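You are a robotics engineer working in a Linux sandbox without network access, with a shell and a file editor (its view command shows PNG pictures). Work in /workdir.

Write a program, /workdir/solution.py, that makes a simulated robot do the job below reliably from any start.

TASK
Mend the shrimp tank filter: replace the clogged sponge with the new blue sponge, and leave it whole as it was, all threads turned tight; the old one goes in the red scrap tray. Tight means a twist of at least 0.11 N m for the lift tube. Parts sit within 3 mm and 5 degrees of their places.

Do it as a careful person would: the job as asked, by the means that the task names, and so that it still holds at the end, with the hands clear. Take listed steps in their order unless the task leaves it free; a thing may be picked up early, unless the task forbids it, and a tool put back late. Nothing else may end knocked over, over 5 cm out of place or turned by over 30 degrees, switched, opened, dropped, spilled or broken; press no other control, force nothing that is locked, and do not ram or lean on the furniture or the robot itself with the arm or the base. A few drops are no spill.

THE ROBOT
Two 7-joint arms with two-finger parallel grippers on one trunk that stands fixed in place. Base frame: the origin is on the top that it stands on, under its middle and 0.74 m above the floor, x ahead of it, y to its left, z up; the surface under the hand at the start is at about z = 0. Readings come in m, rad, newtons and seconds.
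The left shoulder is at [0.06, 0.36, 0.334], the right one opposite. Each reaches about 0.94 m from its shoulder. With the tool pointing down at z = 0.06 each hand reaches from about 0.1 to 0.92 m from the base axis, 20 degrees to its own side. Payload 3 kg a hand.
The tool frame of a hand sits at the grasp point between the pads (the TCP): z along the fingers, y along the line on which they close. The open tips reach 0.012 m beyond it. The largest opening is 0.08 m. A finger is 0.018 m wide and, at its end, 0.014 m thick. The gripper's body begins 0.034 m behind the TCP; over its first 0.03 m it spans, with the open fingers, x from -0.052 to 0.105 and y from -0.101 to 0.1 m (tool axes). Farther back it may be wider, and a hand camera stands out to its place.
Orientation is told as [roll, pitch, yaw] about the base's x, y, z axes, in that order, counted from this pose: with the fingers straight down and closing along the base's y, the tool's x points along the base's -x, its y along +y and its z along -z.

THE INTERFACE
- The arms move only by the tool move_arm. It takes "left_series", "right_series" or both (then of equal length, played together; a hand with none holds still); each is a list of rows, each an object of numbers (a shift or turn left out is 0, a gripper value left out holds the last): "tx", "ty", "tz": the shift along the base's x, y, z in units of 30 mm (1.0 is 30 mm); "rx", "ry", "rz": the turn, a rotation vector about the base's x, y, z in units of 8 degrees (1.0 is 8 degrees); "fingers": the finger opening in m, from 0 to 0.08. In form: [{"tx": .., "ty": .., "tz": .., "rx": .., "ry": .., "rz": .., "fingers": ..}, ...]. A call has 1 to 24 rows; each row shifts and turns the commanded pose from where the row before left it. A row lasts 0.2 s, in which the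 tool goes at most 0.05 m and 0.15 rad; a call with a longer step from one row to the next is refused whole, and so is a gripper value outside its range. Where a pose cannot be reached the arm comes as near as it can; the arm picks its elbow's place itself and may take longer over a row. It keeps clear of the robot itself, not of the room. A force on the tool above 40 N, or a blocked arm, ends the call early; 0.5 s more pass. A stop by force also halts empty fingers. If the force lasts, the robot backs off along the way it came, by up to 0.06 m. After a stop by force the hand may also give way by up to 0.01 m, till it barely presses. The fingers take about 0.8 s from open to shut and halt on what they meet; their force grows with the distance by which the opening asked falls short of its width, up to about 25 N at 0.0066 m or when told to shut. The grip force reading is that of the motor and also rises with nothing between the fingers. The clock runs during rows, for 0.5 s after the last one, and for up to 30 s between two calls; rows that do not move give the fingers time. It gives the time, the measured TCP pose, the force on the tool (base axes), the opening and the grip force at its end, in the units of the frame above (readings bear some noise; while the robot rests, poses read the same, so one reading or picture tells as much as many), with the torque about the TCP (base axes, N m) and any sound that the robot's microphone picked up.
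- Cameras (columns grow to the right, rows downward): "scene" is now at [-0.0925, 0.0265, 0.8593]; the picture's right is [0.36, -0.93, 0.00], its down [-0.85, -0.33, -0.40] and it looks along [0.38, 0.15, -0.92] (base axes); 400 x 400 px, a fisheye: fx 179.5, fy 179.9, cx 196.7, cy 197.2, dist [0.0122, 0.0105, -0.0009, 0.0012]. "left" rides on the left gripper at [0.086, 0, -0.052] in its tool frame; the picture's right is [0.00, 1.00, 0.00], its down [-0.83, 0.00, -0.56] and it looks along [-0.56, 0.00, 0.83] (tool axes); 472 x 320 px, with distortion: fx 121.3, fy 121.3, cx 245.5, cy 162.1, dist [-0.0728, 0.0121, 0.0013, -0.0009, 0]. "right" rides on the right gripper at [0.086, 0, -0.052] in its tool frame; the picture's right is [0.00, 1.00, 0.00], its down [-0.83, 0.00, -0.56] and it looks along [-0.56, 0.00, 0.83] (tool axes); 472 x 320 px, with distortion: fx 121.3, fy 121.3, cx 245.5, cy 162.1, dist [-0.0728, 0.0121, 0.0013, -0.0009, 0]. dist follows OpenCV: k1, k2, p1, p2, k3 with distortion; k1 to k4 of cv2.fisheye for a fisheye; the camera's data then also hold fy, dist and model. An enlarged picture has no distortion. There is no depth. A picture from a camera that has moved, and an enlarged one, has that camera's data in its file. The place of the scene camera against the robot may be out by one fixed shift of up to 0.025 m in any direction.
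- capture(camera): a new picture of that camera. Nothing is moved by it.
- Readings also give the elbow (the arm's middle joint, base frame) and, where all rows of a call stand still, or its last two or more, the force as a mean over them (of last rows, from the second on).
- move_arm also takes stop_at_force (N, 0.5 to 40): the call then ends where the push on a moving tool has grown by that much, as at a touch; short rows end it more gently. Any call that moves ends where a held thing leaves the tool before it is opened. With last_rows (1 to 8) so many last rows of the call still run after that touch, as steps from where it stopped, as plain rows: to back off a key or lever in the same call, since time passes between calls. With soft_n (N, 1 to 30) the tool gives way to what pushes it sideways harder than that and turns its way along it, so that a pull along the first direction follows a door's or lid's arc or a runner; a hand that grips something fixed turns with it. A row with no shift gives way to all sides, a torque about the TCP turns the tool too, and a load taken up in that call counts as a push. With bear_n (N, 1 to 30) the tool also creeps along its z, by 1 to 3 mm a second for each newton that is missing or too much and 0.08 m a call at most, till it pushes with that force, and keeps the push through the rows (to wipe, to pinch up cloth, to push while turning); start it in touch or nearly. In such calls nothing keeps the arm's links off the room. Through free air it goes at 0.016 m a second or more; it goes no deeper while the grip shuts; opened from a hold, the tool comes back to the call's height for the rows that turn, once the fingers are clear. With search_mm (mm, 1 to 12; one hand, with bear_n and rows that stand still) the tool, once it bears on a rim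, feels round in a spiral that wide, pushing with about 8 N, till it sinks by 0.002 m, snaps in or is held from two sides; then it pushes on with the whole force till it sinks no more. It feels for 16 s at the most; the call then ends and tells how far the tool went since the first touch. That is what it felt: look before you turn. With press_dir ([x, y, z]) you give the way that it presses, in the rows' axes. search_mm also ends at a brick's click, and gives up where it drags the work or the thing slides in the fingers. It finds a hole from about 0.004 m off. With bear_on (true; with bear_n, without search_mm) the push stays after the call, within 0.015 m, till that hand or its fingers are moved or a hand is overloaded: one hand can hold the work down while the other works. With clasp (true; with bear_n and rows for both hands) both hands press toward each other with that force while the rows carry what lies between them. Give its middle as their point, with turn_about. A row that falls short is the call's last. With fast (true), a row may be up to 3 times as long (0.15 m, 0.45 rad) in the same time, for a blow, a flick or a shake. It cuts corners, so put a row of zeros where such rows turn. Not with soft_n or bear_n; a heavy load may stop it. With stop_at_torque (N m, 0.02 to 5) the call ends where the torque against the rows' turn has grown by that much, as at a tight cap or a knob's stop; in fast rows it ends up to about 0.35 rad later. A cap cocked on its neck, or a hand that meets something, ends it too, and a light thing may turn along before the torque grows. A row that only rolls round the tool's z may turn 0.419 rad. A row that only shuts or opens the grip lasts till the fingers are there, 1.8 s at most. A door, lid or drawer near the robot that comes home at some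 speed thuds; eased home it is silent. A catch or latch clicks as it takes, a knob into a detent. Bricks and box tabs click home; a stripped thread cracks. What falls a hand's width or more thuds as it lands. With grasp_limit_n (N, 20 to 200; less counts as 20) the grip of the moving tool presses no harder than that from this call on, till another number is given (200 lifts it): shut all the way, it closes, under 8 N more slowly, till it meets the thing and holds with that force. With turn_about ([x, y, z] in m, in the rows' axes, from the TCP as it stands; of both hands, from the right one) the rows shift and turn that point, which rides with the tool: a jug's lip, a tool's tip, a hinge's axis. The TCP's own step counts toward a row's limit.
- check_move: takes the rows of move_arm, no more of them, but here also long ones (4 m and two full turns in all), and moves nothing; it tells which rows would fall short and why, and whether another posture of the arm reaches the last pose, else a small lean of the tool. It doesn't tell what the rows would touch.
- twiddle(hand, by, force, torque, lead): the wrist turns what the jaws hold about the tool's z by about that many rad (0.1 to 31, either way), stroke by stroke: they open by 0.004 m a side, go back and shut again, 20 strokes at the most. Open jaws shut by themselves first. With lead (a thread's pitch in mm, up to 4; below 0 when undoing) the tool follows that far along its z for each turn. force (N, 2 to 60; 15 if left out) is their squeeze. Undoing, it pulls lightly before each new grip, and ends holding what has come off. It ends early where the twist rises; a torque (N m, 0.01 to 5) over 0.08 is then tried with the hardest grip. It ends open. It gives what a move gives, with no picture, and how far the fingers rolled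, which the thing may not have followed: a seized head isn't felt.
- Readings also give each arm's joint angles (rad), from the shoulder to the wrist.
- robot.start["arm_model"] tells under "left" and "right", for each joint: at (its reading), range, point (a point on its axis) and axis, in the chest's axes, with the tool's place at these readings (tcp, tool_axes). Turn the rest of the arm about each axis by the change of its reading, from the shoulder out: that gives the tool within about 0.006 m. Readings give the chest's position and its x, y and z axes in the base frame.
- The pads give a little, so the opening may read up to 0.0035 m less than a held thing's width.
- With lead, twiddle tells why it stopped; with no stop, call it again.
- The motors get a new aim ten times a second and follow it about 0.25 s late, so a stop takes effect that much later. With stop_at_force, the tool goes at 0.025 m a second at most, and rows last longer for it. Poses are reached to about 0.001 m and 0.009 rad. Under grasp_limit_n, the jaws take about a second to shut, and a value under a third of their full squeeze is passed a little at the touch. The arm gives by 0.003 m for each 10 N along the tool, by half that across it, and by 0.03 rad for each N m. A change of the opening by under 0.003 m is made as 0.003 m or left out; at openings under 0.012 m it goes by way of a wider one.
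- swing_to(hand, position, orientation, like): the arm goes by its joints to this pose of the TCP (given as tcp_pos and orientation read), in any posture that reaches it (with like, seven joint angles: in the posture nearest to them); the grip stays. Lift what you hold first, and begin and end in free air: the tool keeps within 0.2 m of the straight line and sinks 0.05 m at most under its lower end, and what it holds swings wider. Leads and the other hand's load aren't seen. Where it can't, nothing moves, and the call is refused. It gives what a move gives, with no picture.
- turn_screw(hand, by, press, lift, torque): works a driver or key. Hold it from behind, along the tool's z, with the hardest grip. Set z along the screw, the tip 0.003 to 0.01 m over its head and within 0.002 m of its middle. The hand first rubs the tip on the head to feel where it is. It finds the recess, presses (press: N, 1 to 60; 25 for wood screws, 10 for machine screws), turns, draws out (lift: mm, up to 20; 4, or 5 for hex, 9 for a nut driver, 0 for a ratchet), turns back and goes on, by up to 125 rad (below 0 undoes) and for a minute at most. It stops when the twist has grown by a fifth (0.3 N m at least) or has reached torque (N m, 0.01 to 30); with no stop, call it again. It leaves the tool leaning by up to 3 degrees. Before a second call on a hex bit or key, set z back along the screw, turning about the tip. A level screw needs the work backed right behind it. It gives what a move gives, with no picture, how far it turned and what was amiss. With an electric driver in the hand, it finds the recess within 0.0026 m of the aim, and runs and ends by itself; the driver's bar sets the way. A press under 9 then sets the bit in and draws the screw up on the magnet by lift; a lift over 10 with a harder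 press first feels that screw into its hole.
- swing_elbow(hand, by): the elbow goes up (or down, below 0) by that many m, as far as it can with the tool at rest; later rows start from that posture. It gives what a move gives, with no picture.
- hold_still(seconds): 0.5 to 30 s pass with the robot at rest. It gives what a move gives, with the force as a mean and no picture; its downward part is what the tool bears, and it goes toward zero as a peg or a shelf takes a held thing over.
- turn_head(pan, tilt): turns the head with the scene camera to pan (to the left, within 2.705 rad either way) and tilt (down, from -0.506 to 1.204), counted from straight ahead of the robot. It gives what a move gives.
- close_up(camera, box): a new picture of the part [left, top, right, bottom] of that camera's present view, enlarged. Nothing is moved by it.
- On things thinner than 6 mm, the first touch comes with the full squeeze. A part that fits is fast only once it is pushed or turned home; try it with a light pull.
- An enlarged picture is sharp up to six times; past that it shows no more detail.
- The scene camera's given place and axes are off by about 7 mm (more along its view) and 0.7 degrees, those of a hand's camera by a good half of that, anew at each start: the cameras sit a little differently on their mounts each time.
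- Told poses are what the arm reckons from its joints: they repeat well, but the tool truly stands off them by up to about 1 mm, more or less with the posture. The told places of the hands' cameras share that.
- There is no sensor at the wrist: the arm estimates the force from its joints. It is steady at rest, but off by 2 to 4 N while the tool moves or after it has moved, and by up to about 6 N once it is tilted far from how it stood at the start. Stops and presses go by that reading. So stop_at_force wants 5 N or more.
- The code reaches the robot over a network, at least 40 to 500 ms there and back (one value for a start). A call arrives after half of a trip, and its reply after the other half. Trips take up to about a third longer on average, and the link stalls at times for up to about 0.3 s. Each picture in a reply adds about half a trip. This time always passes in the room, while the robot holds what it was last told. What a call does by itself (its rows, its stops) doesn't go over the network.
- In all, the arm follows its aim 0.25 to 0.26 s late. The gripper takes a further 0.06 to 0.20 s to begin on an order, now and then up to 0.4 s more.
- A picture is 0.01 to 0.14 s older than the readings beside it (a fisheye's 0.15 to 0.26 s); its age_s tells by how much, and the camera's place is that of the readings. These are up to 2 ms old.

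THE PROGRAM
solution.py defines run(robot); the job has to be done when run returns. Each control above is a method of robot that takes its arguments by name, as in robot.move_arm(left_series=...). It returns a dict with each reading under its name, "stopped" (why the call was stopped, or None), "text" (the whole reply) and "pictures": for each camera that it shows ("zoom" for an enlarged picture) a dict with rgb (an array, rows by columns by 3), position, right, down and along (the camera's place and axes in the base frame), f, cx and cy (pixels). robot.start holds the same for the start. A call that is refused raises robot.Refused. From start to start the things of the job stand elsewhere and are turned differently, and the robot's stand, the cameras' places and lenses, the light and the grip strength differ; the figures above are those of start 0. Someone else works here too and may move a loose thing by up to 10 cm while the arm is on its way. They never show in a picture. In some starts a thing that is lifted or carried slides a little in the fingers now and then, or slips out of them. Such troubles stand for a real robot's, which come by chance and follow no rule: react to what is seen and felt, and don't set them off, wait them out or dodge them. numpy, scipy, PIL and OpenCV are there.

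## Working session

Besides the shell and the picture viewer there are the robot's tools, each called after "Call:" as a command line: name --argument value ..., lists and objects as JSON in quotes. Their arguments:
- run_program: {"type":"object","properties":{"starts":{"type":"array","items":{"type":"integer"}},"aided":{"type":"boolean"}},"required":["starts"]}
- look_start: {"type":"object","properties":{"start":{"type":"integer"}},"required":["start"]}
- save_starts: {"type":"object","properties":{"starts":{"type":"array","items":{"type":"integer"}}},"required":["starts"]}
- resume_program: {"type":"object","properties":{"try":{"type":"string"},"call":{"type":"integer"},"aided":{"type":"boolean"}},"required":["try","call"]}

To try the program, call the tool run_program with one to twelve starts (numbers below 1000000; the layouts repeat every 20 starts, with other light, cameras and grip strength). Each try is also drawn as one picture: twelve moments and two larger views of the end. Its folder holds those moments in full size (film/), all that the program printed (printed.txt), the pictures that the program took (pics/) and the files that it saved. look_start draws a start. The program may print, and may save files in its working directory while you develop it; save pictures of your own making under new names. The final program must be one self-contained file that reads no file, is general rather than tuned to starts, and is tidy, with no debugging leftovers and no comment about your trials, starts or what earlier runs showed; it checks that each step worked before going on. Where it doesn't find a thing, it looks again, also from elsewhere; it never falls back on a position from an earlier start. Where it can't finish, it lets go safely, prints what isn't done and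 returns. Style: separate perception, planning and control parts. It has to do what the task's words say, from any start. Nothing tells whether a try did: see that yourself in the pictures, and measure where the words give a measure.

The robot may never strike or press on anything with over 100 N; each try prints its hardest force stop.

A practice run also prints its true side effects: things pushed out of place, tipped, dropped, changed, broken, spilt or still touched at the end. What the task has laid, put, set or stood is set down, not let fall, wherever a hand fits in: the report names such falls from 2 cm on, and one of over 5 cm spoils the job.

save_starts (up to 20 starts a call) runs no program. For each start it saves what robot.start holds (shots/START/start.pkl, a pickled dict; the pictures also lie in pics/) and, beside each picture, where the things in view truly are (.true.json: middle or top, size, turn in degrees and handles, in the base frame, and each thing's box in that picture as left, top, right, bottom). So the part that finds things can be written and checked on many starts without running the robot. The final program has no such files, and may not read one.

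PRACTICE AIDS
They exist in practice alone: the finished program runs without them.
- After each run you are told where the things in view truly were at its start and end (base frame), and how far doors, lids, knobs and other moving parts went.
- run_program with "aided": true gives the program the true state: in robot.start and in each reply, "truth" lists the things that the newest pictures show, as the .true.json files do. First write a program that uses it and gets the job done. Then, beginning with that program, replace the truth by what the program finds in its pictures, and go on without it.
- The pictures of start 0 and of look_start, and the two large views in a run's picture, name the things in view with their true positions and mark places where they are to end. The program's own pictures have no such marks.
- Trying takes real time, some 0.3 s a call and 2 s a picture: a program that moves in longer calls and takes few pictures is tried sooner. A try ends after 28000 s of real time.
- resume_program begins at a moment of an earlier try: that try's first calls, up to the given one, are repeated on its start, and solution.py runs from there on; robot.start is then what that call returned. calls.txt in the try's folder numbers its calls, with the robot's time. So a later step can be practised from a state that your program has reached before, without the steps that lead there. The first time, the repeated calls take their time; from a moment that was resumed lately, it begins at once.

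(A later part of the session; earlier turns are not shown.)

```bash
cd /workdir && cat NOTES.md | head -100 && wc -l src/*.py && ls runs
```

```text
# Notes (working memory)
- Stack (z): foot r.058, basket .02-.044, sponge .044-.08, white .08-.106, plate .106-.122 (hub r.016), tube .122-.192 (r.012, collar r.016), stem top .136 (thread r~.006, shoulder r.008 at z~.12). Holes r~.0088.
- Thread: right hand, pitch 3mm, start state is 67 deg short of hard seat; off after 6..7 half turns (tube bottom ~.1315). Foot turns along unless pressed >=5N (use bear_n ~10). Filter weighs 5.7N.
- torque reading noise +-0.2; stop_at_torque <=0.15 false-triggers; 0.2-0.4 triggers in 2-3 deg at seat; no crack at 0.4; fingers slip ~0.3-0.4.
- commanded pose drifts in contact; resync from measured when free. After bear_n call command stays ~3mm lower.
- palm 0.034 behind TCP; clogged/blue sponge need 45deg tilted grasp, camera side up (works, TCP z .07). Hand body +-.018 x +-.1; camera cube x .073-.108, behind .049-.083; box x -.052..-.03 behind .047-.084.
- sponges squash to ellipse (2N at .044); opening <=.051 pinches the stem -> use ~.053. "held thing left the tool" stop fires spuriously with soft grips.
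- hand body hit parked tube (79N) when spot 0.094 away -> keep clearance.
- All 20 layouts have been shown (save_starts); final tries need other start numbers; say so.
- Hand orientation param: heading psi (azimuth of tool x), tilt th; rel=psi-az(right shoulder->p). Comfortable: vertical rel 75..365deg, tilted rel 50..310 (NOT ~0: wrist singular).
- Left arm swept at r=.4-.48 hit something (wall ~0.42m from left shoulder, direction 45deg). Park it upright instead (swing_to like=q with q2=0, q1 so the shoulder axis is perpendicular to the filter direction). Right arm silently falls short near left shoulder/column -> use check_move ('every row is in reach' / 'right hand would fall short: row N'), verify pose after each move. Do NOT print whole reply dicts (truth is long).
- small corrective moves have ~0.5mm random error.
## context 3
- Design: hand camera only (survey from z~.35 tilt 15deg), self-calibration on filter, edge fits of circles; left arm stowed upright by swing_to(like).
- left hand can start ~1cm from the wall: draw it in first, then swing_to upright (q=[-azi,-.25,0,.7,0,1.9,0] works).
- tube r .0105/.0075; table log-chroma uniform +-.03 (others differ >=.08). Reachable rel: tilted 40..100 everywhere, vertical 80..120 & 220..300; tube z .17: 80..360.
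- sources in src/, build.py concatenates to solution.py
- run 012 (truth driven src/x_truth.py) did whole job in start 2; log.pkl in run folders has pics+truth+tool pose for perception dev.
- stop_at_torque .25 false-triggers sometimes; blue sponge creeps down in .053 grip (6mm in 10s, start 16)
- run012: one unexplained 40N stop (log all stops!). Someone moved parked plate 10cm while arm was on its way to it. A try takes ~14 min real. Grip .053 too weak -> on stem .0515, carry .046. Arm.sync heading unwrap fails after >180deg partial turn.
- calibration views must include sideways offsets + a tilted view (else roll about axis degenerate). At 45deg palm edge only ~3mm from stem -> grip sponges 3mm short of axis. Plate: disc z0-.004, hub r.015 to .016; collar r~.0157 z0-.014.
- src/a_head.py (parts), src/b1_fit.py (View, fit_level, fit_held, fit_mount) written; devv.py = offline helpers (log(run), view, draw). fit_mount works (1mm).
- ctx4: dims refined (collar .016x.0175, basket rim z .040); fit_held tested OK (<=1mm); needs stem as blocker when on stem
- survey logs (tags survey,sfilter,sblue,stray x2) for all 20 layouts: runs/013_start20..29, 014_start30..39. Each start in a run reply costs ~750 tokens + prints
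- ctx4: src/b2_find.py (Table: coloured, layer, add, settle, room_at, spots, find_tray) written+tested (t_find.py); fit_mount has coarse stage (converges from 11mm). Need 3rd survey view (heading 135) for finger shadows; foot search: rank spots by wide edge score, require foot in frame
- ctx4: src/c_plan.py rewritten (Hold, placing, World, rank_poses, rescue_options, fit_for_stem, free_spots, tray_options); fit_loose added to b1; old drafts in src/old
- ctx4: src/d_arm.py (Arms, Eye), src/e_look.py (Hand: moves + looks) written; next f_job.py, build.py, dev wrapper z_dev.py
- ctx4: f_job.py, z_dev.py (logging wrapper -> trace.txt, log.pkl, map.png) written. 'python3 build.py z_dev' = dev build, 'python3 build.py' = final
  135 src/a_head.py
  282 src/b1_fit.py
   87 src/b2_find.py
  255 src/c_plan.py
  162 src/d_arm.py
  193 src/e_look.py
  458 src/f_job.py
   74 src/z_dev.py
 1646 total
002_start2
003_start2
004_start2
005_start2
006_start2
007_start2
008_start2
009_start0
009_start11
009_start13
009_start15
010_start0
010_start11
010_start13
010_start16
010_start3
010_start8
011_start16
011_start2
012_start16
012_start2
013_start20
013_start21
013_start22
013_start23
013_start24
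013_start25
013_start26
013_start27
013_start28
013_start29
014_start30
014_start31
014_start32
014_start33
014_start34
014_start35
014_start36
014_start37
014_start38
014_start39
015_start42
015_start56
```

```bash
cd /workdir && cat src/f_job.py
```

```text
PRESS = 0.0035
STALL_TORQUE = 0.25
TUBE_CLEAR = 0.04
NUDGES = [np.zeros(3)] + [r * level(a) for r, count in ((0.0013, 5), (0.0026, 8))
                          for a in np.linspace(0, 2 * math.pi, count, endpoint=False)]


class Job(Hand):
    """The steps of the job. The next one is always chosen from what is known, so any can be taken again."""

    def __init__(self, robot):
        super().__init__(robot)
        self.robot = robot
        self.far_views = []
        self.calibrated = False
        self.twists = None
        self.first_rise = None
        self.cocked = False
        self.checked = False

    def next_step(self):
        world, hold = self.world, self.world.hold
        if not world.mapped:
            return self.survey
        if not self.all_found():
            return self.search
        if not self.calibrated:
            return self.calibrate
        wanted = next((part for part in REBUILT if part not in world.stack), None) if world.scrapped() else None
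        if hold:
            if hold.part is OLD:
                return self.scrap
            return self.mount if hold.part is wanted and fit_for_stem(world, hold) else self.park
        if TUBE in world.stack and (OLD in world.stack or self.cocked):
            return self.unscrew
        caught = [part for part, body in world.loose.items() if world.on_stem(body.pos)]
        if caught or wanted or not world.scrapped():
            return partial(self.take, caught[0] if caught else world.stack[-1] if OLD in world.stack else wanted or OLD)
        if not world.tight:
            return self.tighten
        return None if self.checked else self.inspect

    # ---- getting to know the scene

    def survey(self):
        world, arms = self.world, self.arms
        arms.draw_in_left(world.left_shoulder)
        arms.stow_left(deg(-40))
        for k, pose in enumerate(LOOKOUTS + FURTHER_LOOKOUTS):
            if (k < len(LOOKOUTS) or not self.all_found()) and self.visit(pose):
                wide = self.eye.wide()
                world.table.add(wide)
                self.spot_missing(wide)
                if world.filter is not None:
                    view, match = self.match_filter(world.filter, 0.016)
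                    if match.score > GOOD_MATCH:
                        self.far_views.append(view)
        if not self.all_found():
            raise Setback("not everything is to be seen")
        world.draw_map()
        away = world.filter - world.left_shoulder
        arms.stow_left(math.atan2(away[1], away[0]))

    def search(self):
        self.rise(max(0.0, 0.25 - self.arms.pos[2]), speed=0.12)
        for pose in [self.arms.aim] + LOOKOUTS + FURTHER_LOOKOUTS:
            if self.visit(pose):
                if not self.world.filter_moved:
                    for part in self.world.missing():
                        self.spot_on_stem(part)
                self.spot_missing(self.eye.wide())
                if self.all_found():
                    return
        raise Setback("not everything is to be seen")

    def calibrate(self):
        """Looks at the filter from all round, to learn how the camera sits on the hand."""
        world = self.world
        low, high = self.twist_range()
        views = []
        for heading in (high, (low + high) / 2, low):
            if not self.visit(Pose(world.filter + UP * 0.225, heading, 0.0)):
                raise Setback("there is no way round the filter")
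            world.table.add(self.eye.wide())
            views.append(self.eye.close(world.filter_bodies(), 0.012))
        mount, matches = fit_mount(views + self.far_views, world.filter_bodies())
        if min(match.score for match in matches[:3]) < GOOD_MATCH:
            world.filter_moved, self.far_views = True, []
            raise Setback("the views of the filter do not agree")
        self.eye.mount, world.filter, self.calibrated = mount, matches[2].body.pos * [1, 1, 0], True
        world.draw_map()

    def twist_range(self):
        """The least and the greatest heading between which the hand can turn the tube."""
        world = self.world
        if self.twists is None or span(self.twists[0], world.filter) > 0.012:
            tried = world.bearing(world.filter) + np.radians(np.arange(90, 351, 20))
            poses = [placing(usual_hold(TUBE), world.filter + UP * TUBE.seat, heading) for heading in tried]
            labels, count = ndimage.label([
                world.clearance(placed_points(hand_points(TUBE.grip.wide), pose), (FOOT,)) > 0.003
                and self.route(raised(pose, 0.06), [pose]) is not None for pose in poses])
            run = tried[labels == np.bincount(labels[labels > 0]).argmax()] if count else []
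            if len(run) < 4:
                raise Setback("there is no room to turn the tube")
            self.twists = world.filter, run[0] + deg(10), run[-1] - deg(10)
        return self.twists[1:]

    # ---- the thread

    def measure_tube(self):
        """Measures where the stem is and how far up its thread the tube stands."""
        world = self.world
        match = self.match_on_stem(self.check_filter(), TUBE, TUBE.seat + world.tube_rise)
        if match.score < GOOD_MATCH:
            world.stack.remove(TUBE)
            raise Setback("the tube is not on the stem")
        world.tube_rise = match.body.pos[2] - TUBE.seat
        self.first_rise = world.tube_rise if self.first_rise is None else self.first_rise

    def grip_tube(self, heading):
        """Takes a new grip on the tube, true to the stem's axis."""
        world, arms = self.world, self.arms

        def pose():
            return placing(usual_hold(TUBE), world.filter + UP * (TUBE.seat + world.tube_rise), heading)

        if np.linalg.norm(arms.pos - pose().pos) > 0.008:
            if not self.visit(raised(pose(), 0.055)):
                raise Setback("there is no way to the tube")
            arms.fingers(TUBE.grip.wide)
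            self.measure_tube()
            self.go(raised(pose(), 0.055))
            self.lower(pose())
        else:
            self.go(pose()._replace(heading=arms.aim.heading))
            self.go(pose(), spin=1.9)
        self.measure_tube()
        if span(arms.pos, world.filter) > 0.0006:
            self.go(pose(), within=0.0007)
        arms.fingers(0.0)
        if not 0.017 < arms.opening < 0.024:
            raise Setback("the fingers have missed the tube")

    def twist(self, heading, spin, **options):
        """Turns the gripped tube along its thread, with a push that keeps the foot still. Tells the kind of stop."""
        world, arms = self.world, self.arms
        hold, start = world.hold or usual_hold(TUBE), arms.aim
        foot = start.pos + tool_axes(start.heading, start.tilt) @ hold.offset - UP * PRESS
        path = np.linspace(start.heading, heading, 2 + int(abs(heading - start.heading) / spin / ROW_TIME))
        poses = [placing(hold, foot + UP * THREAD_LEAD * (h - start.heading), h) for h in path]
        stop = arms.line(poses[0], speed=0.01) or arms.play(poses[1:], **options) or arms.line(raised(poses[-1], PRESS))
        world.tube_rise = np.clip(world.tube_rise + THREAD_LEAD * (arms.aim.heading - start.heading), -0.001, THREAD_LENGTH)
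        return stop

    def let_go_of_tube(self):
        self.arms.fingers(TUBE_CLEAR)
        self.arms.sync()
        self.world.hold = None

    def unscrew(self):
        world, arms = self.world, self.arms
        low, high = self.twist_range()
        world.tight = False
        needed = (THREAD_LENGTH - world.tube_rise) / THREAD_LEAD + deg(100)
        for stroke in range(1, math.ceil((needed + deg(1000)) / (high - low)) + 1):
            self.grip_tube(low)
            load = arms.weigh()
            stop = self.twist(high, 1.2)
            if not stop and stroke * (high - low) > needed and self.tube_comes_off(load):
                return
            self.let_go_of_tube()
        raise Setback("the tube does not come off")

    def tube_comes_off(self, load):
        """Pulls lightly, and goes on to lift the tube if the filter neither weighs on it nor comes along."""
        world, arms = self.world, self.arms
        start = arms.aim
        arms.line(raised(start, 0.004), speed=0.01)
        if arms.weigh() > load - 4.0:
            arms.line(raised(start, 0.012), speed=0.02)
            world.stack.remove(TUBE)
            world.hold = usual_hold(TUBE)
            bodies = world.filter_bodies()
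            view = self.eye.close(bodies, 0.006)
            down, up = (fit_level(view, moved(bodies, UP * lift), 0.003, self.held()) for lift in (0.0, 0.010))
            if down.score > up.score:
                self.cocked = False
                self.lift_clear()
                return True
            world.stack.append(TUBE)
        arms.line(start, speed=0.01)
        return False

    def tighten(self):
        """Screws the tube down until it stalls on its seat again and again."""
        world, arms = self.world, self.arms
        low, high = self.twist_range()
        idle = 0.0
        for _ in range(30):
            if not world.hold:
                self.grip_tube(high)
            before, start, stalls = world.tube_rise, arms.aim.heading, 0
            while stalls < 3 and arms.aim.heading > low + deg(3):
                last = arms.aim.heading
                stop = self.twist(low, 0.65, stop_at_torque=STALL_TORQUE)
                stalls = 0 if not stop else stalls + 1 if last - arms.aim.heading < deg(25) else 1
            swept = start - arms.aim.heading
            self.let_go_of_tube()
            self.measure_tube()
            idle = idle + swept if before - world.tube_rise < 0.4 * swept * THREAD_LEAD else 0.0
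            if world.tube_rise < self.first_rise + 0.001 and (stalls == 3 or idle > deg(200)):
                world.tight = True
                self.rise(0.055)
                return
            if stalls == 3 or idle > deg(700):
                break
        self.cocked = True
        raise Setback("the tube does not run down its thread")

    # ---- taking and leaving

    def lower(self, pose):
        if not self.line(pose, stop_at_force=8):
            raise Setback("the hand met something on its way down")
        self.go(pose)

    def touch_down(self, pose):
        """Lowers the held part, gently at the last, until it rests at about this pose."""
        if not self.line(raised(pose, 0.004), stop_at_force=8) and self.arms.pos[2] > pose.pos[2] + 0.008:
            raise Setback(f"the {self.world.hold.part.name} met something on its way down")
        self.line(raised(pose, -0.001 if self.world.hold.part.soft else -0.002), speed=0.005, stop_at_force=6)

    def release(self, rise):
        part, self.world.hold = self.world.hold.part, None
        self.arms.fingers(release_opening(part))
        self.rise(rise)

    def lift_clear(self):
        """Lifts the held part clear of the stem or the table, and sees that it is still there."""
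        for _ in range(3):
            (body,) = self.held()
            floor = STEM_TOP + 0.01 if span(body.pos, self.world.filter) < 0.03 else 0.02
            short = floor - hull_points(body)[:, 2].min()
            if short > 0:
                self.rise(short, speed=0.04)
            self.check_hold()
            if short < 0.003:
                return

    def measure(self, part, body, reach):
        """Looks at a part that is about to be taken and returns where it is now."""
        world = self.world
        if part in world.stack:
            self.check_filter()
            return standing(part.shape, world.filter + UP * part.seat)
        if world.on_stem(body.pos):
            match = self.match_on_stem(self.eye.close([body], reach), part, body.pos[2])
        else:
            match = self.match_part(part, middle(part, body), reach)
        if match.score < GOOD_MATCH:
            del world.loose[part]
            raise Setback(f"the {part.name} is not where it was")
        world.loose[part] = match.body
        return match.body

    def take(self, part):
        world, arms = self.world, self.arms
        body = world.loose.get(part) or standing(part.shape, world.filter + UP * part.seat)
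        on_stem = world.on_stem(body.pos)
        rise = max(0.05, STEM_TOP + 0.01 - body.pos[2]) if on_stem else 0.05
        rank = partial(rank_poses, world, cloud=hand_points(part.grip.wide), rise=rise, without=(part, FOOT)[:1 + on_stem])
        pose = None
        if lean_of(body) < deg(8):
            pose = self.approach(rank(upright_options(world, usual_hold(part), body.pos)), rise, part.grip.wide)
        if pose is None and not on_stem:
            pose = self.approach(rank(rescue_options(world, part, body)), rise, part.grip.wide)
        if pose is None:
            raise Setback(f"there is no way to the {part.name}")
        arms.fingers(part.grip.wide)
        self.review()
        for height, reach in ((rise, 0.014), (0.0, 0.008))[:2 - on_stem]:
            last, body = body, self.measure(part, body, reach)
            shift = middle(part, body) - middle(part, last)
            if np.linalg.norm(shift) > reach or body.axes[:, 2] @ last.axes[:, 2] < math.cos(deg(12)):
                raise Setback(f"the {part.name} has moved")
            if height or np.linalg.norm(shift) > 0.002:
                pose = pose._replace(pos=pose.pos + shift * [1, 1, 0])
                self.go(raised(pose, height), within=0.0008)
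                self.lower(pose)
        if part.soft and on_stem:
            arms.pinch(part.grip.on_stem)
        else:
            arms.fingers(part.grip.carry)
        world.hold = hold_of(part, body, arms.pos, arms.frame)
        world.loose.pop(part, None)
        if part in world.stack:
            world.stack.remove(part)
        if part.soft and on_stem:
            self.line(raised(pose, max(0.0, SHOULDER + 0.012 - body.pos[2])), speed=0.06)
            arms.fingers(part.grip.carry)
        self.lift_clear()

    def set_down(self, pose, floor):
        """Sets the held part down from where it hovers over a pose, and sees where it has come to stand."""
        world, part = self.world, self.world.hold.part
        spot = held_body(world.hold, pose.pos, tool_axes(pose.heading, pose.tilt)).pos
        self.review()
        self.check_hold()
        pose = placing(world.hold, spot, pose.heading)
        self.go(raised(pose, max(0.01, self.arms.pos[2] - pose.pos[2])))
        self.touch_down(pose)
        self.release(0.05)
        world.loose[part] = standing(part.shape, np.r_[spot[:2], floor])
        self.measure(part, world.loose[part], 0.008)

    def park(self):
        world, hold = self.world, self.world.hold
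        opening = release_opening(hold.part)
        for spot in free_spots(world, hold.part):
            poses = rank_poses(world, upright_options(world, hold, spot), self.cloud(opening), 0.03)
            pose = self.approach(poses, 0.03, opening)
            if pose is not None:
                return self.set_down(pose, 0.0)
        raise Setback(f"there is no place for the {hold.part.name}")

    def scrap(self):
        world = self.world
        poses = rank_poses(world, tray_options(world, world.hold), self.cloud(release_opening(OLD)), 0.0, least=0.001)
        pose = self.approach(poses, 0.045)
        if pose is None:
            if abs(world.hold.tilt) > deg(25):
                return self.park()
            raise Setback("there is no way into the tray")
        self.set_down(pose, TRAY_FLOOR)

    def feel_down(self, heading, top, bottom):
        """Takes the held part's underside down the stem between two heights, trying round about if it catches."""
        world = self.world
        for nudge in NUDGES:
            self.go(placing(world.hold, world.filter + nudge + UP * top, heading), within=0.0007, speed=0.02)
            free = self.line(placing(world.hold, world.filter + nudge + UP * bottom, heading), speed=0.01, stop_at_force=6)
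            if world.hold.part.soft or not free:
                self.check_hold()
            if free and self.held()[0].pos[2] < bottom + 0.0035:
                return nudge
            self.rise(max(0.0, top - self.held()[0].pos[2]), speed=0.02)
            if not fit_for_stem(world, world.hold):
                break
        raise Setback(f"the {world.hold.part.name} does not go on the stem")

    def mount(self):
        world, arms, part = self.world, self.arms, self.world.hold.part
        above = STEM_TOP + 0.008
        rise = above - part.seat
        options = upright_options(world, world.hold, world.filter + UP * part.seat)
        if part is TUBE:
            options = [(placing(world.hold, world.filter + UP * part.seat, self.twist_range()[1]), 0.0)]
        poses = rank_poses(world, options, hand_points(release_opening(part)), rise, (FOOT,))
        pose = next((p for p in poses[:12] if self.route(raised(p, rise), [p]) is not None), None)
        if pose is None:
            raise Setback(f"there is no way to the stem for the {part.name}")
        hover = raised(pose, rise)
        sidesteps = [0.06 * level(pose.heading + deg(a)) for a in (180, 135, 225, 90, 270)] if part.soft else []
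        if not any(self.visit(hover._replace(pos=hover.pos + step)) for step in sidesteps + [np.zeros(3)]):
            raise Setback(f"there is no way to the stem for the {part.name}")
        self.check_hold()
        self.review()
        self.check_filter()
        if not self.visit(placing(world.hold, world.filter + UP * above, pose.heading)):
            raise Setback(f"there is no way to the stem for the {part.name}")
        self.check_hold()
        if not fit_for_stem(world, world.hold):
            return
        if part is TUBE:
            nudge = self.feel_down(pose.heading, above, STEM_TOP - 0.0025)
            self.touch_down(placing(world.hold, world.filter + nudge + UP * (part.seat + THREAD_LENGTH), pose.heading))
            world.stack.append(TUBE)
            world.tube_rise = THREAD_LENGTH
            return self.tighten()
        if part.soft:
            self.feel_down(pose.heading, above, SHOULDER + 0.007)
            arms.pinch(part.grip.on_stem)
        nudge = self.feel_down(pose.heading, SHOULDER + 0.007 if part.soft else above, SHOULDER - 0.007)
        self.touch_down(placing(world.hold, world.filter + nudge + UP * part.seat, pose.heading))
        self.release(rise)
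        self.spot_on_stem(part)
        if part not in world.stack:
            raise Setback(f"the {part.name} is not in its place")

    # ---- the end, and setbacks

    def inspect(self):
        """Sees from aside that every part is in its place and the old sponge in the tray."""
        world = self.world
        if not any(self.visit(pose) for pose in LOOKOUTS):
            raise Setback("there is no way to stand clear")
        self.review()
        view = self.check_filter()
        for part in REBUILT:
            match = self.match_on_stem(view, part, part.seat)
            if match.score > GOOD_MATCH and abs(match.body.pos[2] - part.seat) > 0.003:
                print(f"The {part.name} seems to sit {1000 * (match.body.pos[2] - part.seat):.0f} mm off its place.")
        self.checked = True

    def back_off(self):
        """After a setback: frees the hand and lifts it to where it can look about."""
        world, arms = self.world, self.arms
        arms.sync()
        if world.hold and world.hold.part is TUBE and TUBE in world.stack:
            world.hold = None
        if world.hold:
            self.lift_clear()
            return
        arms.fingers(min(0.08, max(0.05, arms.opening + 0.016)))
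        near_filter = world.filter is not None and span(arms.pos, world.filter) < 0.06
        self.rise(max(0.0, (0.225 if near_filter else 0.11) - arms.pos[2]))

    def undone(self):
        world = self.world
        left = [] if world.scrapped() else ["the clogged sponge is not in the scrap tray"]
        left += [f"the {part.name} is not in its place" for part in REBUILT if part not in world.stack]
        return left + ([] if world.tight else ["the lift tube is not tightened over the new sponge"])

    def give_up(self):
        """Leaves nothing in the hand."""
        try:
            if self.world.hold:
                self.park()
        except (Setback, self.robot.Refused):
            self.arms.sync()
            if self.world.hold:
                self.arms.line(raised(self.arms.aim, 0.002 - hull_points(self.held()[0])[:, 2].min()), stop_at_force=6)
                self.arms.fingers(0.08)
                self.arms.line(raised(self.arms.aim, 0.08))

    def do(self):
        setbacks, shaken = 0, False
        for _ in range(120):
            step = self.back_off if shaken else self.next_step()
            if step is None or setbacks > 24:
                break
            try:
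                step()
                shaken = False
            except (Setback, self.robot.Refused) as setback:
                print(f"Setback: {setback}.")
                setbacks, shaken = setbacks + 1, True
        if self.undone():
            self.give_up()
            print("Not done: " + "; ".join(self.undone()) + ".")
        else:
            print("The filter is mended and the clogged sponge is in the scrap tray.")


def run(robot):
    Job(robot).do()
```

```bash
cd /workdir && cat src/a_head.py src/d_arm.py
```

```text
"""Mends the shrimp tank filter with the right arm.

The lift tube is unscrewed, the top plate and the white sponge are laid aside, the clogged sponge goes
into the scrap tray, and the filter is built up again round the blue sponge and screwed tight.
Everything is found with the right hand's camera. Lengths are in m, angles in rad, in the base frame.
"""
import math
from collections import namedtuple
from functools import partial
from itertools import islice

import cv2
import numpy as np
from scipy import ndimage
from scipy.optimize import least_squares
from scipy.spatial.transform import Rotation

# ======================================================================================
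# The things and the hand
# ======================================================================================

UP = np.array([0.0, 0.0, 1.0])
deg = math.radians

# A turned shape about its z axis. Solids are (bore, radius, bottom, top), rims (radius, height).
Shape = namedtuple("Shape", "solids rims")
# How a part is taken: the TCP's height over its underside and distance short of its axis, the hand's
# tilt, and the opening to come with, to hold with on the stem and to carry with.
Grip = namedtuple("Grip", "height short tilt wide on_stem carry")
# A part of the filter; seat is the height of its underside when it is in its place.
Part = namedtuple("Part", "name colour radius height seat soft shape grip")
# A shape in the room: the middle of its underside, and its axes as columns.
Body = namedtuple("Body", "shape pos axes")
# The hand: the TCP, the azimuth of the tool's x, and the fingers' tilt from straight down toward it.
Pose = namedtuple("Pose", "pos heading tilt")
# The scrap tray: its middle on the table and the azimuth of its long side.
Tray = namedtuple("Tray", "pos azimuth")

BORE = 0.009
STEM_TOP = 0.136
SHOULDER = 0.120
THREAD_LEAD = 0.003 / (2 * math.pi)
THREAD_LENGTH = 0.009
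TRAY_HALF = np.array([0.07, 0.06])
TRAY_RIM, TRAY_FLOOR = 0.03, 0.004


def sponge(name, colour, height, seat, grip_height):
    low, high = 0.001, height - 0.001
    shape = Shape(((BORE, 0.028, low, high),), ((0.028, low), (0.028, high), (BORE, 0.0), (BORE, height)))
    return Part(name, colour, 0.028, height, seat, True, shape,
                Grip(grip_height, 0.003, deg(45), 0.08, 0.052, 0.046))


OLD = sponge("clogged sponge", "brown", 0.036, 0.044, 0.021)
NEW = sponge("blue sponge", "blue", 0.036, 0.044, 0.021)
WHITE = sponge("white sponge", "white", 0.026, 0.080, 0.018)
PLATE = Part("top plate", "black", 0.028, 0.016, 0.106, False,
             Shape(((BORE, 0.028, 0.0, 0.004), (BORE, 0.015, 0.004, 0.016)),
                   ((0.028, 0.0), (0.028, 0.004), (0.015, 0.016), (BORE, 0.016))),
             Grip(0.0185, 0.0, 0.0, 0.06, 0.0, 0.0))
TUBE = Part("lift tube", "green", 0.016, 0.070, 0.122, False,
            Shape(((0.0, 0.016, 0.0, 0.0175), (0.0, 0.0105, 0.0175, 0.070)),
                  ((0.016, 0.0), (0.016, 0.0175), (0.0105, 0.070), (0.0075, 0.070))),
            Grip(0.048, 0.0, 0.0, 0.05, 0.0, 0.0))
FOOT = Shape(((0.0, 0.0575, 0.004, 0.0065), (0.0, 0.028, 0.020, 0.040), (0.0, 0.008, 0.040, SHOULDER),
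              (0.0, 0.0057, SHOULDER, 0.135)),
             ((0.0575, 0.0065), (0.028, 0.040), (0.008, SHOULDER), (0.0051, STEM_TOP)))
FOOT_RADIUS = 0.0575
REBUILT = (NEW, WHITE, PLATE, TUBE)


class Setback(Exception):
    """A step went wrong in a way that a new look and a new attempt may mend."""


def wrap(angle):
    return (angle + math.pi) % (2 * math.pi) - math.pi


def level(azimuth):
    return np.array([math.cos(azimuth), math.sin(azimuth), 0.0])


def turned(rotvec):
    return Rotation.from_rotvec(rotvec).as_matrix()


def span(a, b):
    """The distance between points as seen from above."""
    return np.linalg.norm((np.asarray(a) - b)[..., :2], axis=-1)


def tool_axes(heading, tilt):
    x = math.cos(tilt) * level(heading) + math.sin(tilt) * UP
    z = math.sin(tilt) * level(heading) - math.cos(tilt) * UP
    return np.column_stack([x, np.cross(z, x), z])


def standing(shape, pos):
    return Body(shape, np.asarray(pos, float), np.eye(3))


def middle(part, body):
    return body.pos + body.axes[:, 2] * part.height / 2


def lean_of(body):
    return math.acos(np.clip(body.axes[2, 2], -1, 1))


def hull_points(body):
    """Points all round the outside of a body."""
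    a = np.linspace(0, 2 * math.pi, 16, endpoint=False)
    rings = [np.c_[r * np.cos(a), r * np.sin(a), np.full(len(a), z)]
             for _, r, bottom, top in body.shape.solids for z in (bottom, (bottom + top) / 2, top)]
    return body.pos + np.vstack(rings) @ body.axes.T


def hand_boxes(opening):
    """Boxes round the fingers, palm, camera and wrist, as x, y and z ranges in the tool frame."""
    half = opening / 2
    boxes = []
    for side in (-1, 1):
        boxes.append(((-0.009, 0.009), sorted((side * half, side * (half + 0.014))), (-0.010, 0.012)))
        boxes.append(((-0.011, 0.011), sorted((side * half, side * (half + 0.028))), (-0.034, -0.010)))
    boxes += [((-0.020, 0.020), (-0.103, 0.103), (-0.060, -0.034)),
              ((-0.030, 0.030), (-0.103, 0.103), (-0.100, -0.060)),
              ((-0.052, -0.028), (-0.017, 0.017), (-0.085, -0.047)),
              ((0.020, 0.073), (-0.015, 0.015), (-0.085, -0.060)),
              ((0.073, 0.108), (-0.022, 0.022), (-0.085, -0.049)),
              ((-0.046, 0.046), (-0.090, 0.090), (-0.140, -0.100)),
              ((-0.060, 0.060), (-0.060, 0.060), (-0.270, -0.140))]
    return np.array(boxes)



# ======================================================================================
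# Control
# ======================================================================================

FINGERS_DOWN = np.diag([-1.0, 1.0, -1.0])
ROW_TIME = 0.2


def row(shift, turn=(0.0, 0.0, 0.0)):
    values = np.r_[shift / 0.03, np.degrees(turn) / 8]
    return dict(zip(("tx", "ty", "tz", "rx", "ry", "rz"), map(float, values)))


def kind_of_stop(text):
    if not text:
        return None
    return "slip" if "left the tool" in text else "torque" if "torque" in text else "push"


class Arms:
    """Moves the right hand by poses, and keeps the left arm out of its way."""

    def __init__(self, robot):
        self.robot = robot
        self.reading = robot.start
        self.sync(math.pi)

    @property
    def pos(self):
        return np.array(self.reading["right_tcp_pos"])

    @property
    def frame(self):
        return Rotation.from_euler("xyz", self.reading["right_orientation"]).as_matrix() @ FINGERS_DOWN

    @property
    def opening(self):
        return self.reading["right_opening"]

    @property
    def squeeze(self):
        return self.reading["right_finger_force"]

    def weigh(self):
        """The upward force on the hand at rest."""
        self.reading = self.robot.hold_still(seconds=0.5)
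        return self.reading.get("right_mean force", self.reading["right_force"])[2]

    def sync(self, near=None):
        """Takes the measured pose as the one aimed at, with the heading counted from near."""
        near = self.aim.heading if near is None else near
        frame = self.aim_frame = self.frame
        self.aim = Pose(self.pos, near + wrap(math.atan2(frame[0, 1], -frame[1, 1]) - near),
                        math.atan2(frame[2, 0], -frame[2, 2]))

    def rows_through(self, poses):
        rows, pos, frame = [], self.aim.pos, self.aim_frame
        for pose in poses:
            new = tool_axes(pose.heading, pose.tilt)
            rows.append(row(pose.pos - pos, Rotation.from_matrix(new @ frame.T).as_rotvec()))
            pos, frame = pose.pos, new
        return rows

    def can_reach(self, poses):
        steps = []
        for a, b in zip([self.aim] + poses, poses):
            count = 1 + int(turn_between(a, b) / 2.0)
            steps += [between(a, b, (k + 1) / count) for k in range(count)]
        try:
            return "fall short" not in self.robot.check_move(right_series=self.rows_through(steps))["text"]
        except self.robot.Refused:
            return False

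    def play(self, poses, **options):
        """Runs through poses, a row each, and tells the kind of stop if there was one."""
        for first in range(0, len(poses), 24):
            batch = poses[first:first + 24]
            self.reading = self.robot.move_arm(right_series=self.rows_through(batch), **options)
            if self.reading["stopped"]:
                self.sync((self.aim.heading + batch[-1].heading) / 2)
                return kind_of_stop(self.reading["stopped"])
            self.aim, self.aim_frame = batch[-1], tool_axes(batch[-1].heading, batch[-1].tilt)
        return None

    def line(self, goal, speed=0.16, spin=0.65, **options):
        count = 1 + int(max(np.linalg.norm(goal.pos - self.aim.pos) / speed, turn_between(goal, self.aim) / spin) / ROW_TIME)
        steps = np.r_[0.4, np.ones(count), 0.4] if count > 3 else np.ones(count)
        return self.play([between(self.aim, goal, u) for u in np.cumsum(steps) / steps.sum()], **options)

    def miss(self, goal):
        """How far the hand is from a pose, in distance and in angle."""
        turn = Rotation.from_matrix(tool_axes(goal.heading, goal.tilt) @ self.frame.T).magnitude()
        return np.linalg.norm(goal.pos - self.pos), turn

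    def fingers(self, opening):
        for _ in range(3):
            self.reading = self.robot.move_arm(right_series=[{"fingers": float(np.clip(opening, 0.0, 0.08))}])
            if not self.reading["stopped"]:
                return
            self.sync()

    def pinch(self, opening):
        """Shuts to an exact opening, correcting for the jaws' own error."""
        asked = opening
        for _ in range(3):
            self.fingers(asked)
            error = self.opening - opening
            if abs(error) < 0.0008 and self.squeeze < 6:
                return
            asked -= np.clip(error, -0.0015, 0.0015) if self.squeeze < 6 else -0.001
            self.fingers(asked + 0.004)
        self.fingers(asked)

    def draw_in_left(self, shoulder):
        shift = shoulder + [0.30, -0.03, 0.17] - self.reading["left_tcp_pos"]
        count = 1 + int(np.linalg.norm(shift) / 0.03)
        self.reading = self.robot.move_arm(left_series=[row(shift / count)] * count)

    def stow_left(self, azimuth):
        """Stands the left arm upright, with its narrow side toward an azimuth."""
        model = self.robot.start["arm_model"]["left"]
        joints = [-azimuth, -0.25, 0.0, 0.7, 0.0, 1.9, 0.0]
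        frame, pos = np.array(model["tool_axes"]).T, np.array(model["tcp"])
        for k in reversed(range(7)):
            turn = turned(np.array(model["axis"][k]) * (joints[k] - model["at"][k]))
            frame, pos = turn @ frame, turn @ (pos - model["point"][k]) + model["point"][k]
        try:
            self.reading = self.robot.swing_to(
                hand="left", position=(pos + self.robot.start["chest position"]).tolist(),
                orientation=Rotation.from_matrix(frame @ FINGERS_DOWN).as_euler("xyz").tolist(), like=joints)
        except self.robot.Refused as refusal:
            print(f"The left arm stays where it is: {refusal}")


class Eye:
    """Takes pictures with the right hand's camera."""

    def __init__(self, robot, arms):
        self.robot, self.arms = robot, arms
        self.mount = np.zeros(6)
        self.first = self.view(robot.start["pictures"]["right"])

    def view(self, picture):
        return View(picture, self.arms.pos, self.arms.frame, self.arms.opening, self.mount)

    def wide(self):
        return self.view(self.robot.capture(camera="right")["pictures"]["right"])

    def close(self, bodies, margin):
        """An enlarged view of bodies and a margin round them."""
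        points = np.vstack([hull_points(body) for body in bodies])
        points = (points[:, None] + margin * np.vstack([np.eye(3)[:2], -np.eye(3)[:2]])).reshape(-1, 3)
        first = self.first
        first.seat_camera(self.mount)
        pixels = first.project(first.tool_pos + (points - self.arms.pos) @ self.arms.frame @ first.tool_frame.T)
        low, high = np.clip(pixels.min(0), 0, first.size), np.clip(pixels.max(0), 0, first.size)
        half = first.size / 2 * np.clip(1.1 * ((high - low) / first.size).max(), 1 / 6, 0.99)
        centre = np.clip((low + high) / 2, half, first.size - half)
        box = [int(v) for v in np.r_[centre - half, centre + half]]
        return self.view(self.robot.close_up(camera="right", box=box)["pictures"]["zoom"])
```

```bash
cd /workdir && cat src/e_look.py src/z_dev.py
```

```text
GOOD_MATCH = 0.55
LOOKOUTS = [Pose(np.array([0.40, 0.12, 0.36]), deg(135), deg(15)),
            Pose(np.array([0.36, 0.09, 0.36]), deg(225), deg(15)),
            Pose(np.array([0.24, 0.10, 0.36]), deg(225), deg(15))]
FURTHER_LOOKOUTS = [Pose(np.array([0.42, -0.15, 0.33]), deg(135), deg(25)),
                    Pose(np.array([0.33, 0.20, 0.33]), deg(150), deg(30)),
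                    Pose(np.array([0.25, 0.02, 0.33]), deg(170), deg(35))]


class Hand:
    """Safe moves of the right hand, and the looks that keep the world's picture true."""

    def __init__(self, robot):
        self.arms = Arms(robot)
        self.eye = Eye(robot, self.arms)
        self.world = World(robot.start)

    # ---- moving

    def cloud(self, opening=None):
        return hand_points(max(self.arms.opening, opening or 0.0), self.world.hold)

    def line(self, goal, **options):
        """A straight move; tells whether it got there without a touch. A felt slip is checked by eye."""
        for _ in range(6):
            stop = self.arms.line(goal, **options)
            if stop != "slip":
                return stop is None
            if self.world.hold:
                self.check_hold()
        raise Setback("the grip keeps slipping")

    def go(self, goal, within=0.0012, **options):
        for _ in range(4):
            if not self.line(goal, **options):
                raise Setback("the hand met something")
            distance, turn = self.arms.miss(goal)
            if distance < within and turn < 0.012:
                return
            self.arms.sync()
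        if distance > 0.004 or turn > 0.03:
            raise Setback("the arm fell short")

    def route(self, goal, then=(), opening=None):
        """A clear route to a pose which the arm can follow, and from there through further poses, or None."""
        for route in islice(clear_routes(self.world, self.arms.aim, goal, self.cloud(opening)), 4):
            if self.arms.can_reach([*route, goal, *then]):
                return route
        return None

    def follow(self, route):
        for pose in route:
            self.go(pose, within=0.002, speed=0.12 if self.world.hold else 0.18)

    def visit(self, goal):
        """Goes to a pose if there is a way, and tells whether there was."""
        route = self.route(goal)
        self.follow(route or [])
        return route is not None

    def approach(self, poses, rise, opening=None):
        """Goes to hover over the first of the poses that the arm can reach, and returns it, or None."""
        for pose in poses[:12]:
            route = self.route(raised(pose, rise), [pose], opening)
            if route is not None:
                self.follow(route)
                return pose
        return None

    def rise(self, height, speed=0.06):
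        self.arms.sync()
        self.go(raised(self.arms.aim, height), within=0.003, speed=speed)

    # ---- looking

    def held(self):
        hold = self.world.hold
        return [held_body(hold, self.arms.pos, self.arms.frame)] if hold else []

    def check_hold(self):
        """Sees that the part is still in the hand, and how it sits there now."""
        world, arms = self.world, self.arms
        hold, (guess,) = world.hold, self.held()
        view = self.eye.close([guess], 0.006)
        stem = [standing(FOOT, world.filter)]
        match = fit_held(view, hold.part, guess, stem)
        if match.score < 0.75:
            match = max(match, fit_held(view, hold.part, guess, stem, wide=True), key=lambda m: m.score)
        if match.score < GOOD_MATCH or arms.opening < 0.01:
            world.hold = None
            raise Setback(f"the {hold.part.name} has slipped from the hand")
        seen = hold_of(hold.part, match.body, arms.pos, arms.frame)
        if abs(seen.tilt - hold.tilt) < deg(7 if hold.part.soft else 1.5):
            seen = hold_of(hold.part, guess._replace(pos=guess.pos + middle(hold.part, match.body) - middle(hold.part, guess)),
                           arms.pos, arms.frame)
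        world.hold = seen

    def match_filter(self, pos, reach):
        bodies, blockers = self.world.filter_bodies(pos), [*self.world.loose.values(), *self.held()]
        view = self.eye.close(bodies, reach)
        return view, fit_level(view, bodies, reach, blockers)

    def check_filter(self, reach=0.006):
        """Measures the filter's place anew and returns the view."""
        view, match = self.match_filter(self.world.filter, reach)
        if match.score < GOOD_MATCH:
            self.world.filter_moved = True
            raise Setback("the filter is not where it was")
        self.world.filter = match.body.pos * [1, 1, 0]
        return view

    def match_part(self, part, spot, reach):
        spot = np.r_[spot[:2], TRAY_FLOOR * self.world.in_tray(spot)]
        view = self.eye.close([standing(part.shape, spot)], reach + (0.025 if part is TUBE else 0.005))
        return fit_loose(view, part, spot, reach, self.world.bodies([part]) + self.held())

    def match_on_stem(self, view, part, height):
        """Measures a part that should sit on the stem at about this height."""
        guess = standing(part.shape, self.world.filter + UP * height)
        blockers = [b for b in self.world.filter_bodies() if b.shape is not part.shape]
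        shifts = shift_grid(0.004, 0.0005, UP)
        guess = moved([guess], shifts[edge_scores(view, [guess], shifts, 0.0005, blockers).argmax()])[0]
        return fit_level(view, [guess], 0.002, blockers, rise=0.002)

    def spot_filter(self, wide):
        world = self.world
        spots = [s for s in world.table.spots(wide, "grey", 0.05, 0.01) if wide.shows(hull_points(standing(FOOT, s))).mean() > 0.5]
        matches = [fit_level(wide, world.filter_bodies(spot), 0.05, self.held()) for spot in spots[:10]]
        for rough in sorted(matches, key=lambda m: -m.score)[:3]:
            if rough.score > 0.4:
                _, match = self.match_filter(rough.body.pos, 0.01)
                if match.score > GOOD_MATCH:
                    world.filter, world.filter_moved = match.body.pos * [1, 1, 0], False
                    return

    def spot_part(self, wide, part):
        world = self.world
        taken = [body.pos + body.axes[:, 2] * 0.01 for body in world.loose.values()]
        for spot in world.table.spots(wide, part.colour, part.radius, min(part.height / 2, 0.02))[:4]:
            if all(span(spot, pos) > 0.025 for pos in taken):
                match = self.match_part(part, spot, 0.03 if part is TUBE else 0.016)
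                if match.score > GOOD_MATCH + 0.05:
                    world.loose[part] = match.body
                    return

    def spot_on_stem(self, part):
        """Looks whether a part that was lost has stayed on the stem, in its place or caught above it."""
        world = self.world
        if len(world.stack) != (0 if part is OLD else REBUILT.index(part)):
            return
        view = self.eye.close(world.filter_bodies() + [standing(part.shape, world.filter + UP * STEM_TOP)], 0.004)
        heights = (part.seat + THREAD_LENGTH,) if part is TUBE else (part.seat, SHOULDER)
        match = max((self.match_on_stem(view, part, height) for height in heights), key=lambda m: m.score)
        if match.score > GOOD_MATCH:
            if part is TUBE:
                world.tube_rise = match.body.pos[2] - TUBE.seat
            if part is TUBE or match.body.pos[2] < part.seat + 0.005:
                world.stack.append(part)
            else:
                world.loose[part] = match.body

    def all_found(self):
        world = self.world
        return not (world.filter_moved or world.tray is None or world.missing())

    def spot_missing(self, wide):
        world = self.world
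        world.tray = world.tray or world.table.find_tray(wide)
        if world.filter_moved:
            self.spot_filter(wide)
        for part in world.missing():
            self.spot_part(wide, part)

    def review(self):
        """Notices loose things that have been moved, as far as the camera sees from here. Returns the view."""
        world, wide = self.world, self.eye.wide()
        for part, body in list(world.loose.items()):
            centre = middle(part, body)
            points = centre + 0.5 * (hull_points(body) - centre)
            points = points[wide.shows(points, world.bodies([part]) + self.held())]
            if len(points) > 20 and world.table.coloured(wide, "bare", points).mean() > 0.5:
                del world.loose[part]
                self.spot_part(wide, part)
        if world.tray is not None:
            points = world.tray.pos + shift_grid(0.05, 0.01, level(world.tray.azimuth), level(world.tray.azimuth + math.pi / 2))
            points = points[wide.shows(points, world.bodies() + self.held())] + UP * TRAY_FLOOR
            if len(points) > 20 and world.table.coloured(wide, "bare", points).mean() > 0.15:
                world.tray = world.table.find_tray(wide)
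        if not self.all_found():
            raise Setback("something has been moved")
        return wide


# ---------------- development wrapper (never part of the final file) ----------------
import pickle, traceback, time
np.set_printoptions(precision=1, suppress=True, linewidth=200)
TN = {TUBE: 'lift tube', PLATE: 'filter top plate', WHITE: 'white sponge', OLD: 'clogged sponge', NEW: 'blue sponge'}
class Spy:
    def __init__(s, robot):
        s.r = robot; s.start = robot.start; s.Refused = robot.Refused; s.truth = {}; s.clock = 0; s.log = []; s.lines = []; s.job = None; s.n = 0; s.tag = []; s.brief = []
        s.note(robot.start)
    def note(s, r):
        for x in r.get('truth') or []: s.truth[x['name']] = x
        s.clock = r.get('clock', s.clock)
    def say(s, *a): s.lines.append('%4d %6.1f %s%s' % (s.n, s.clock, ' ' * len(s.tag), ' '.join(map(str, a))))
    def __getattr__(s, name):
        def call(**kw):
            s.n += 1; r = getattr(s.r, name)(**kw); s.note(r)
            if r.get('stopped'): s.say('STOP', name, {k: v for k, v in kw.items() if 'series' not in k}, r['stopped'][:110], r['right_tcp_pos'], r['right_force'])
            for key, c in (r.get('pictures') or {}).items():
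                j = s.job; a = j.arms; w = j.world
                s.log.append(dict(tag='/'.join(s.tag), n=s.n, pic={k: v for k, v in c.items() if k != 'rgb'}, jpg=cv2.imencode('.png', c['rgb'])[1], truth=dict(s.truth), fresh=[x['name'] for x in r.get('truth') or []],
                                  pos=a.pos, axes=a.frame, opening=a.opening, held=w.hold and w.hold.part.name, stack=[p.name for p in w.stack], mount=j.eye.mount, filter=w.filter, rise=w.tube_rise))
            return r
        return call
    def t(s, name):
        x = s.truth.get(name); return x and np.array(x['centre'])
    def tb(s, name):
        x = s.truth.get(name); return '' if not x else '[%s y%d t%d]' % (x['centre'], x['yaw'], x['tilt'])
def mm(v): return np.round(np.asarray(v) * 1000, 1)
def watch(spy, job):
    w, a = job.world, job.arms
    def err(part, body):
        t = spy.t(TN[part]); return '' if t is None else 'err %s tilt %.0f/%d' % (mm(middle(part, body) - t), math.degrees(lean_of(body)), spy.truth[TN[part]]['tilt'])
    def ferr():
        t = spy.t('sponge filter foot'); return '' if t is None or w.filter is None else 'ferr %s y%d' % (mm((w.filter - t)[:2]), spy.truth['sponge filter foot']['yaw'])
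    def rel(p): return p and 'rel %d tilt %d at %s' % (round(math.degrees(p.heading - w.bearing(p.pos))), round(math.degrees(p.tilt)), mm(p.pos))
    def hold():
        h = w.hold
        return h and '%s d%s tilt %.1f op %.4f f%.1f %s' % (h.part.name, mm((h.offset - usual_hold(h.part).offset) @ tool_axes(0, h.part.grip.tilt).T), math.degrees(h.tilt), a.opening, a.squeeze, err(h.part, job.held()[0]))
    after = dict(check_hold=lambda r, *x: hold(), match_filter=lambda r, *x: 'score %.2f' % r[1].score, check_filter=lambda r, *x: ferr(),
                 match_part=lambda r, p, *x: '%s score %.2f %s' % (p.name, r.score, err(p, r.body)), match_on_stem=lambda r, v, p, *x: '%s score %.2f z %.4f %s' % (p.name, r.score, r.body.pos[2], err(p, r.body)),
                 approach=lambda r, *x: rel(r), twist=lambda r, *x: '%s head %d z %.4f F %.1f T %s' % (r, math.degrees(a.aim.heading), a.pos[2], a.reading['right_force'][2], a.reading['right_wrist_torque'][2]),
                 measure_tube=lambda r, *x: 'rise %.4f %s' % (w.tube_rise, spy.tb('lift tube')), tube_comes_off=lambda r, *x: r, feel_down=lambda r, *x: mm(r),
                 calibrate=lambda r: '%s %s %s range %s' % (mm(job.eye.mount[:3]), np.round(np.degrees(job.eye.mount[3:]), 2).tolist(), ferr(), np.degrees(np.array(job.twists[1:]) - w.bearing(w.filter))),
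                 survey=lambda r: '%s tray %s far %d' % (ferr(), None if spy.t('red scrap tray') is None else mm((w.tray.pos - spy.t('red scrap tray'))[:2]), len(job.far_views)))
    for name in list(after) + 'search unscrew tighten take park scrap mount inspect back_off give_up review spot_on_stem spot_part'.split():
        def wrapped(*x, name=name, f=getattr(job, name), **k):
            top = not spy.tag
            if top: spy.say('==', name, *[p.name for p in x], w.hold.part.name if w.hold else '')
            spy.tag.append(name)
            try: r = f(*x, **k)
            except BaseException as e:
                if top: spy.say('!!', repr(e)[:200]); spy.brief.append('%s@%d:%s' % (name, spy.n, str(e)[:60]))
                raise
            finally: spy.tag.pop()
            if name in after: spy.say(name, after[name](r, *x))
            return r
        setattr(job, name, wrapped)
    g = globals(); fh = g['fit_held']
    def fit_held2(*x, **k):
        m = fh(*x, **k); spy.say('fit_held', '%.2f' % m.score, 'lean %.1f' % math.degrees(lean_of(m.body)), k or ''); return m
    g['fit_held'] = fit_held2
def run(robot):
    spy = Spy(robot); job = spy.job = Job(spy); watch(spy, job); g = globals(); g['print'] = lambda *x: spy.say('PRINT', *x)
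    try:
        if 'PREPARE' in g: PREPARE(spy, job)
        job.do()
    except Exception:
        spy.say(traceback.format_exc()); spy.brief.append('CRASH ' + traceback.format_exc()[-300:])
    finally:
        del g['print']
        open('trace.txt', 'w').write('\n'.join(spy.lines) + '\n'); pickle.dump(spy.log, open('log.pkl', 'wb'))
        cv2.imwrite('map.png', np.clip(128 + job.world.table.room * 800, 0, 255).astype('u1')[::-1, ::-1])
        print('undone', job.undone(), '|', ' | '.join(spy.brief[:8]))
```

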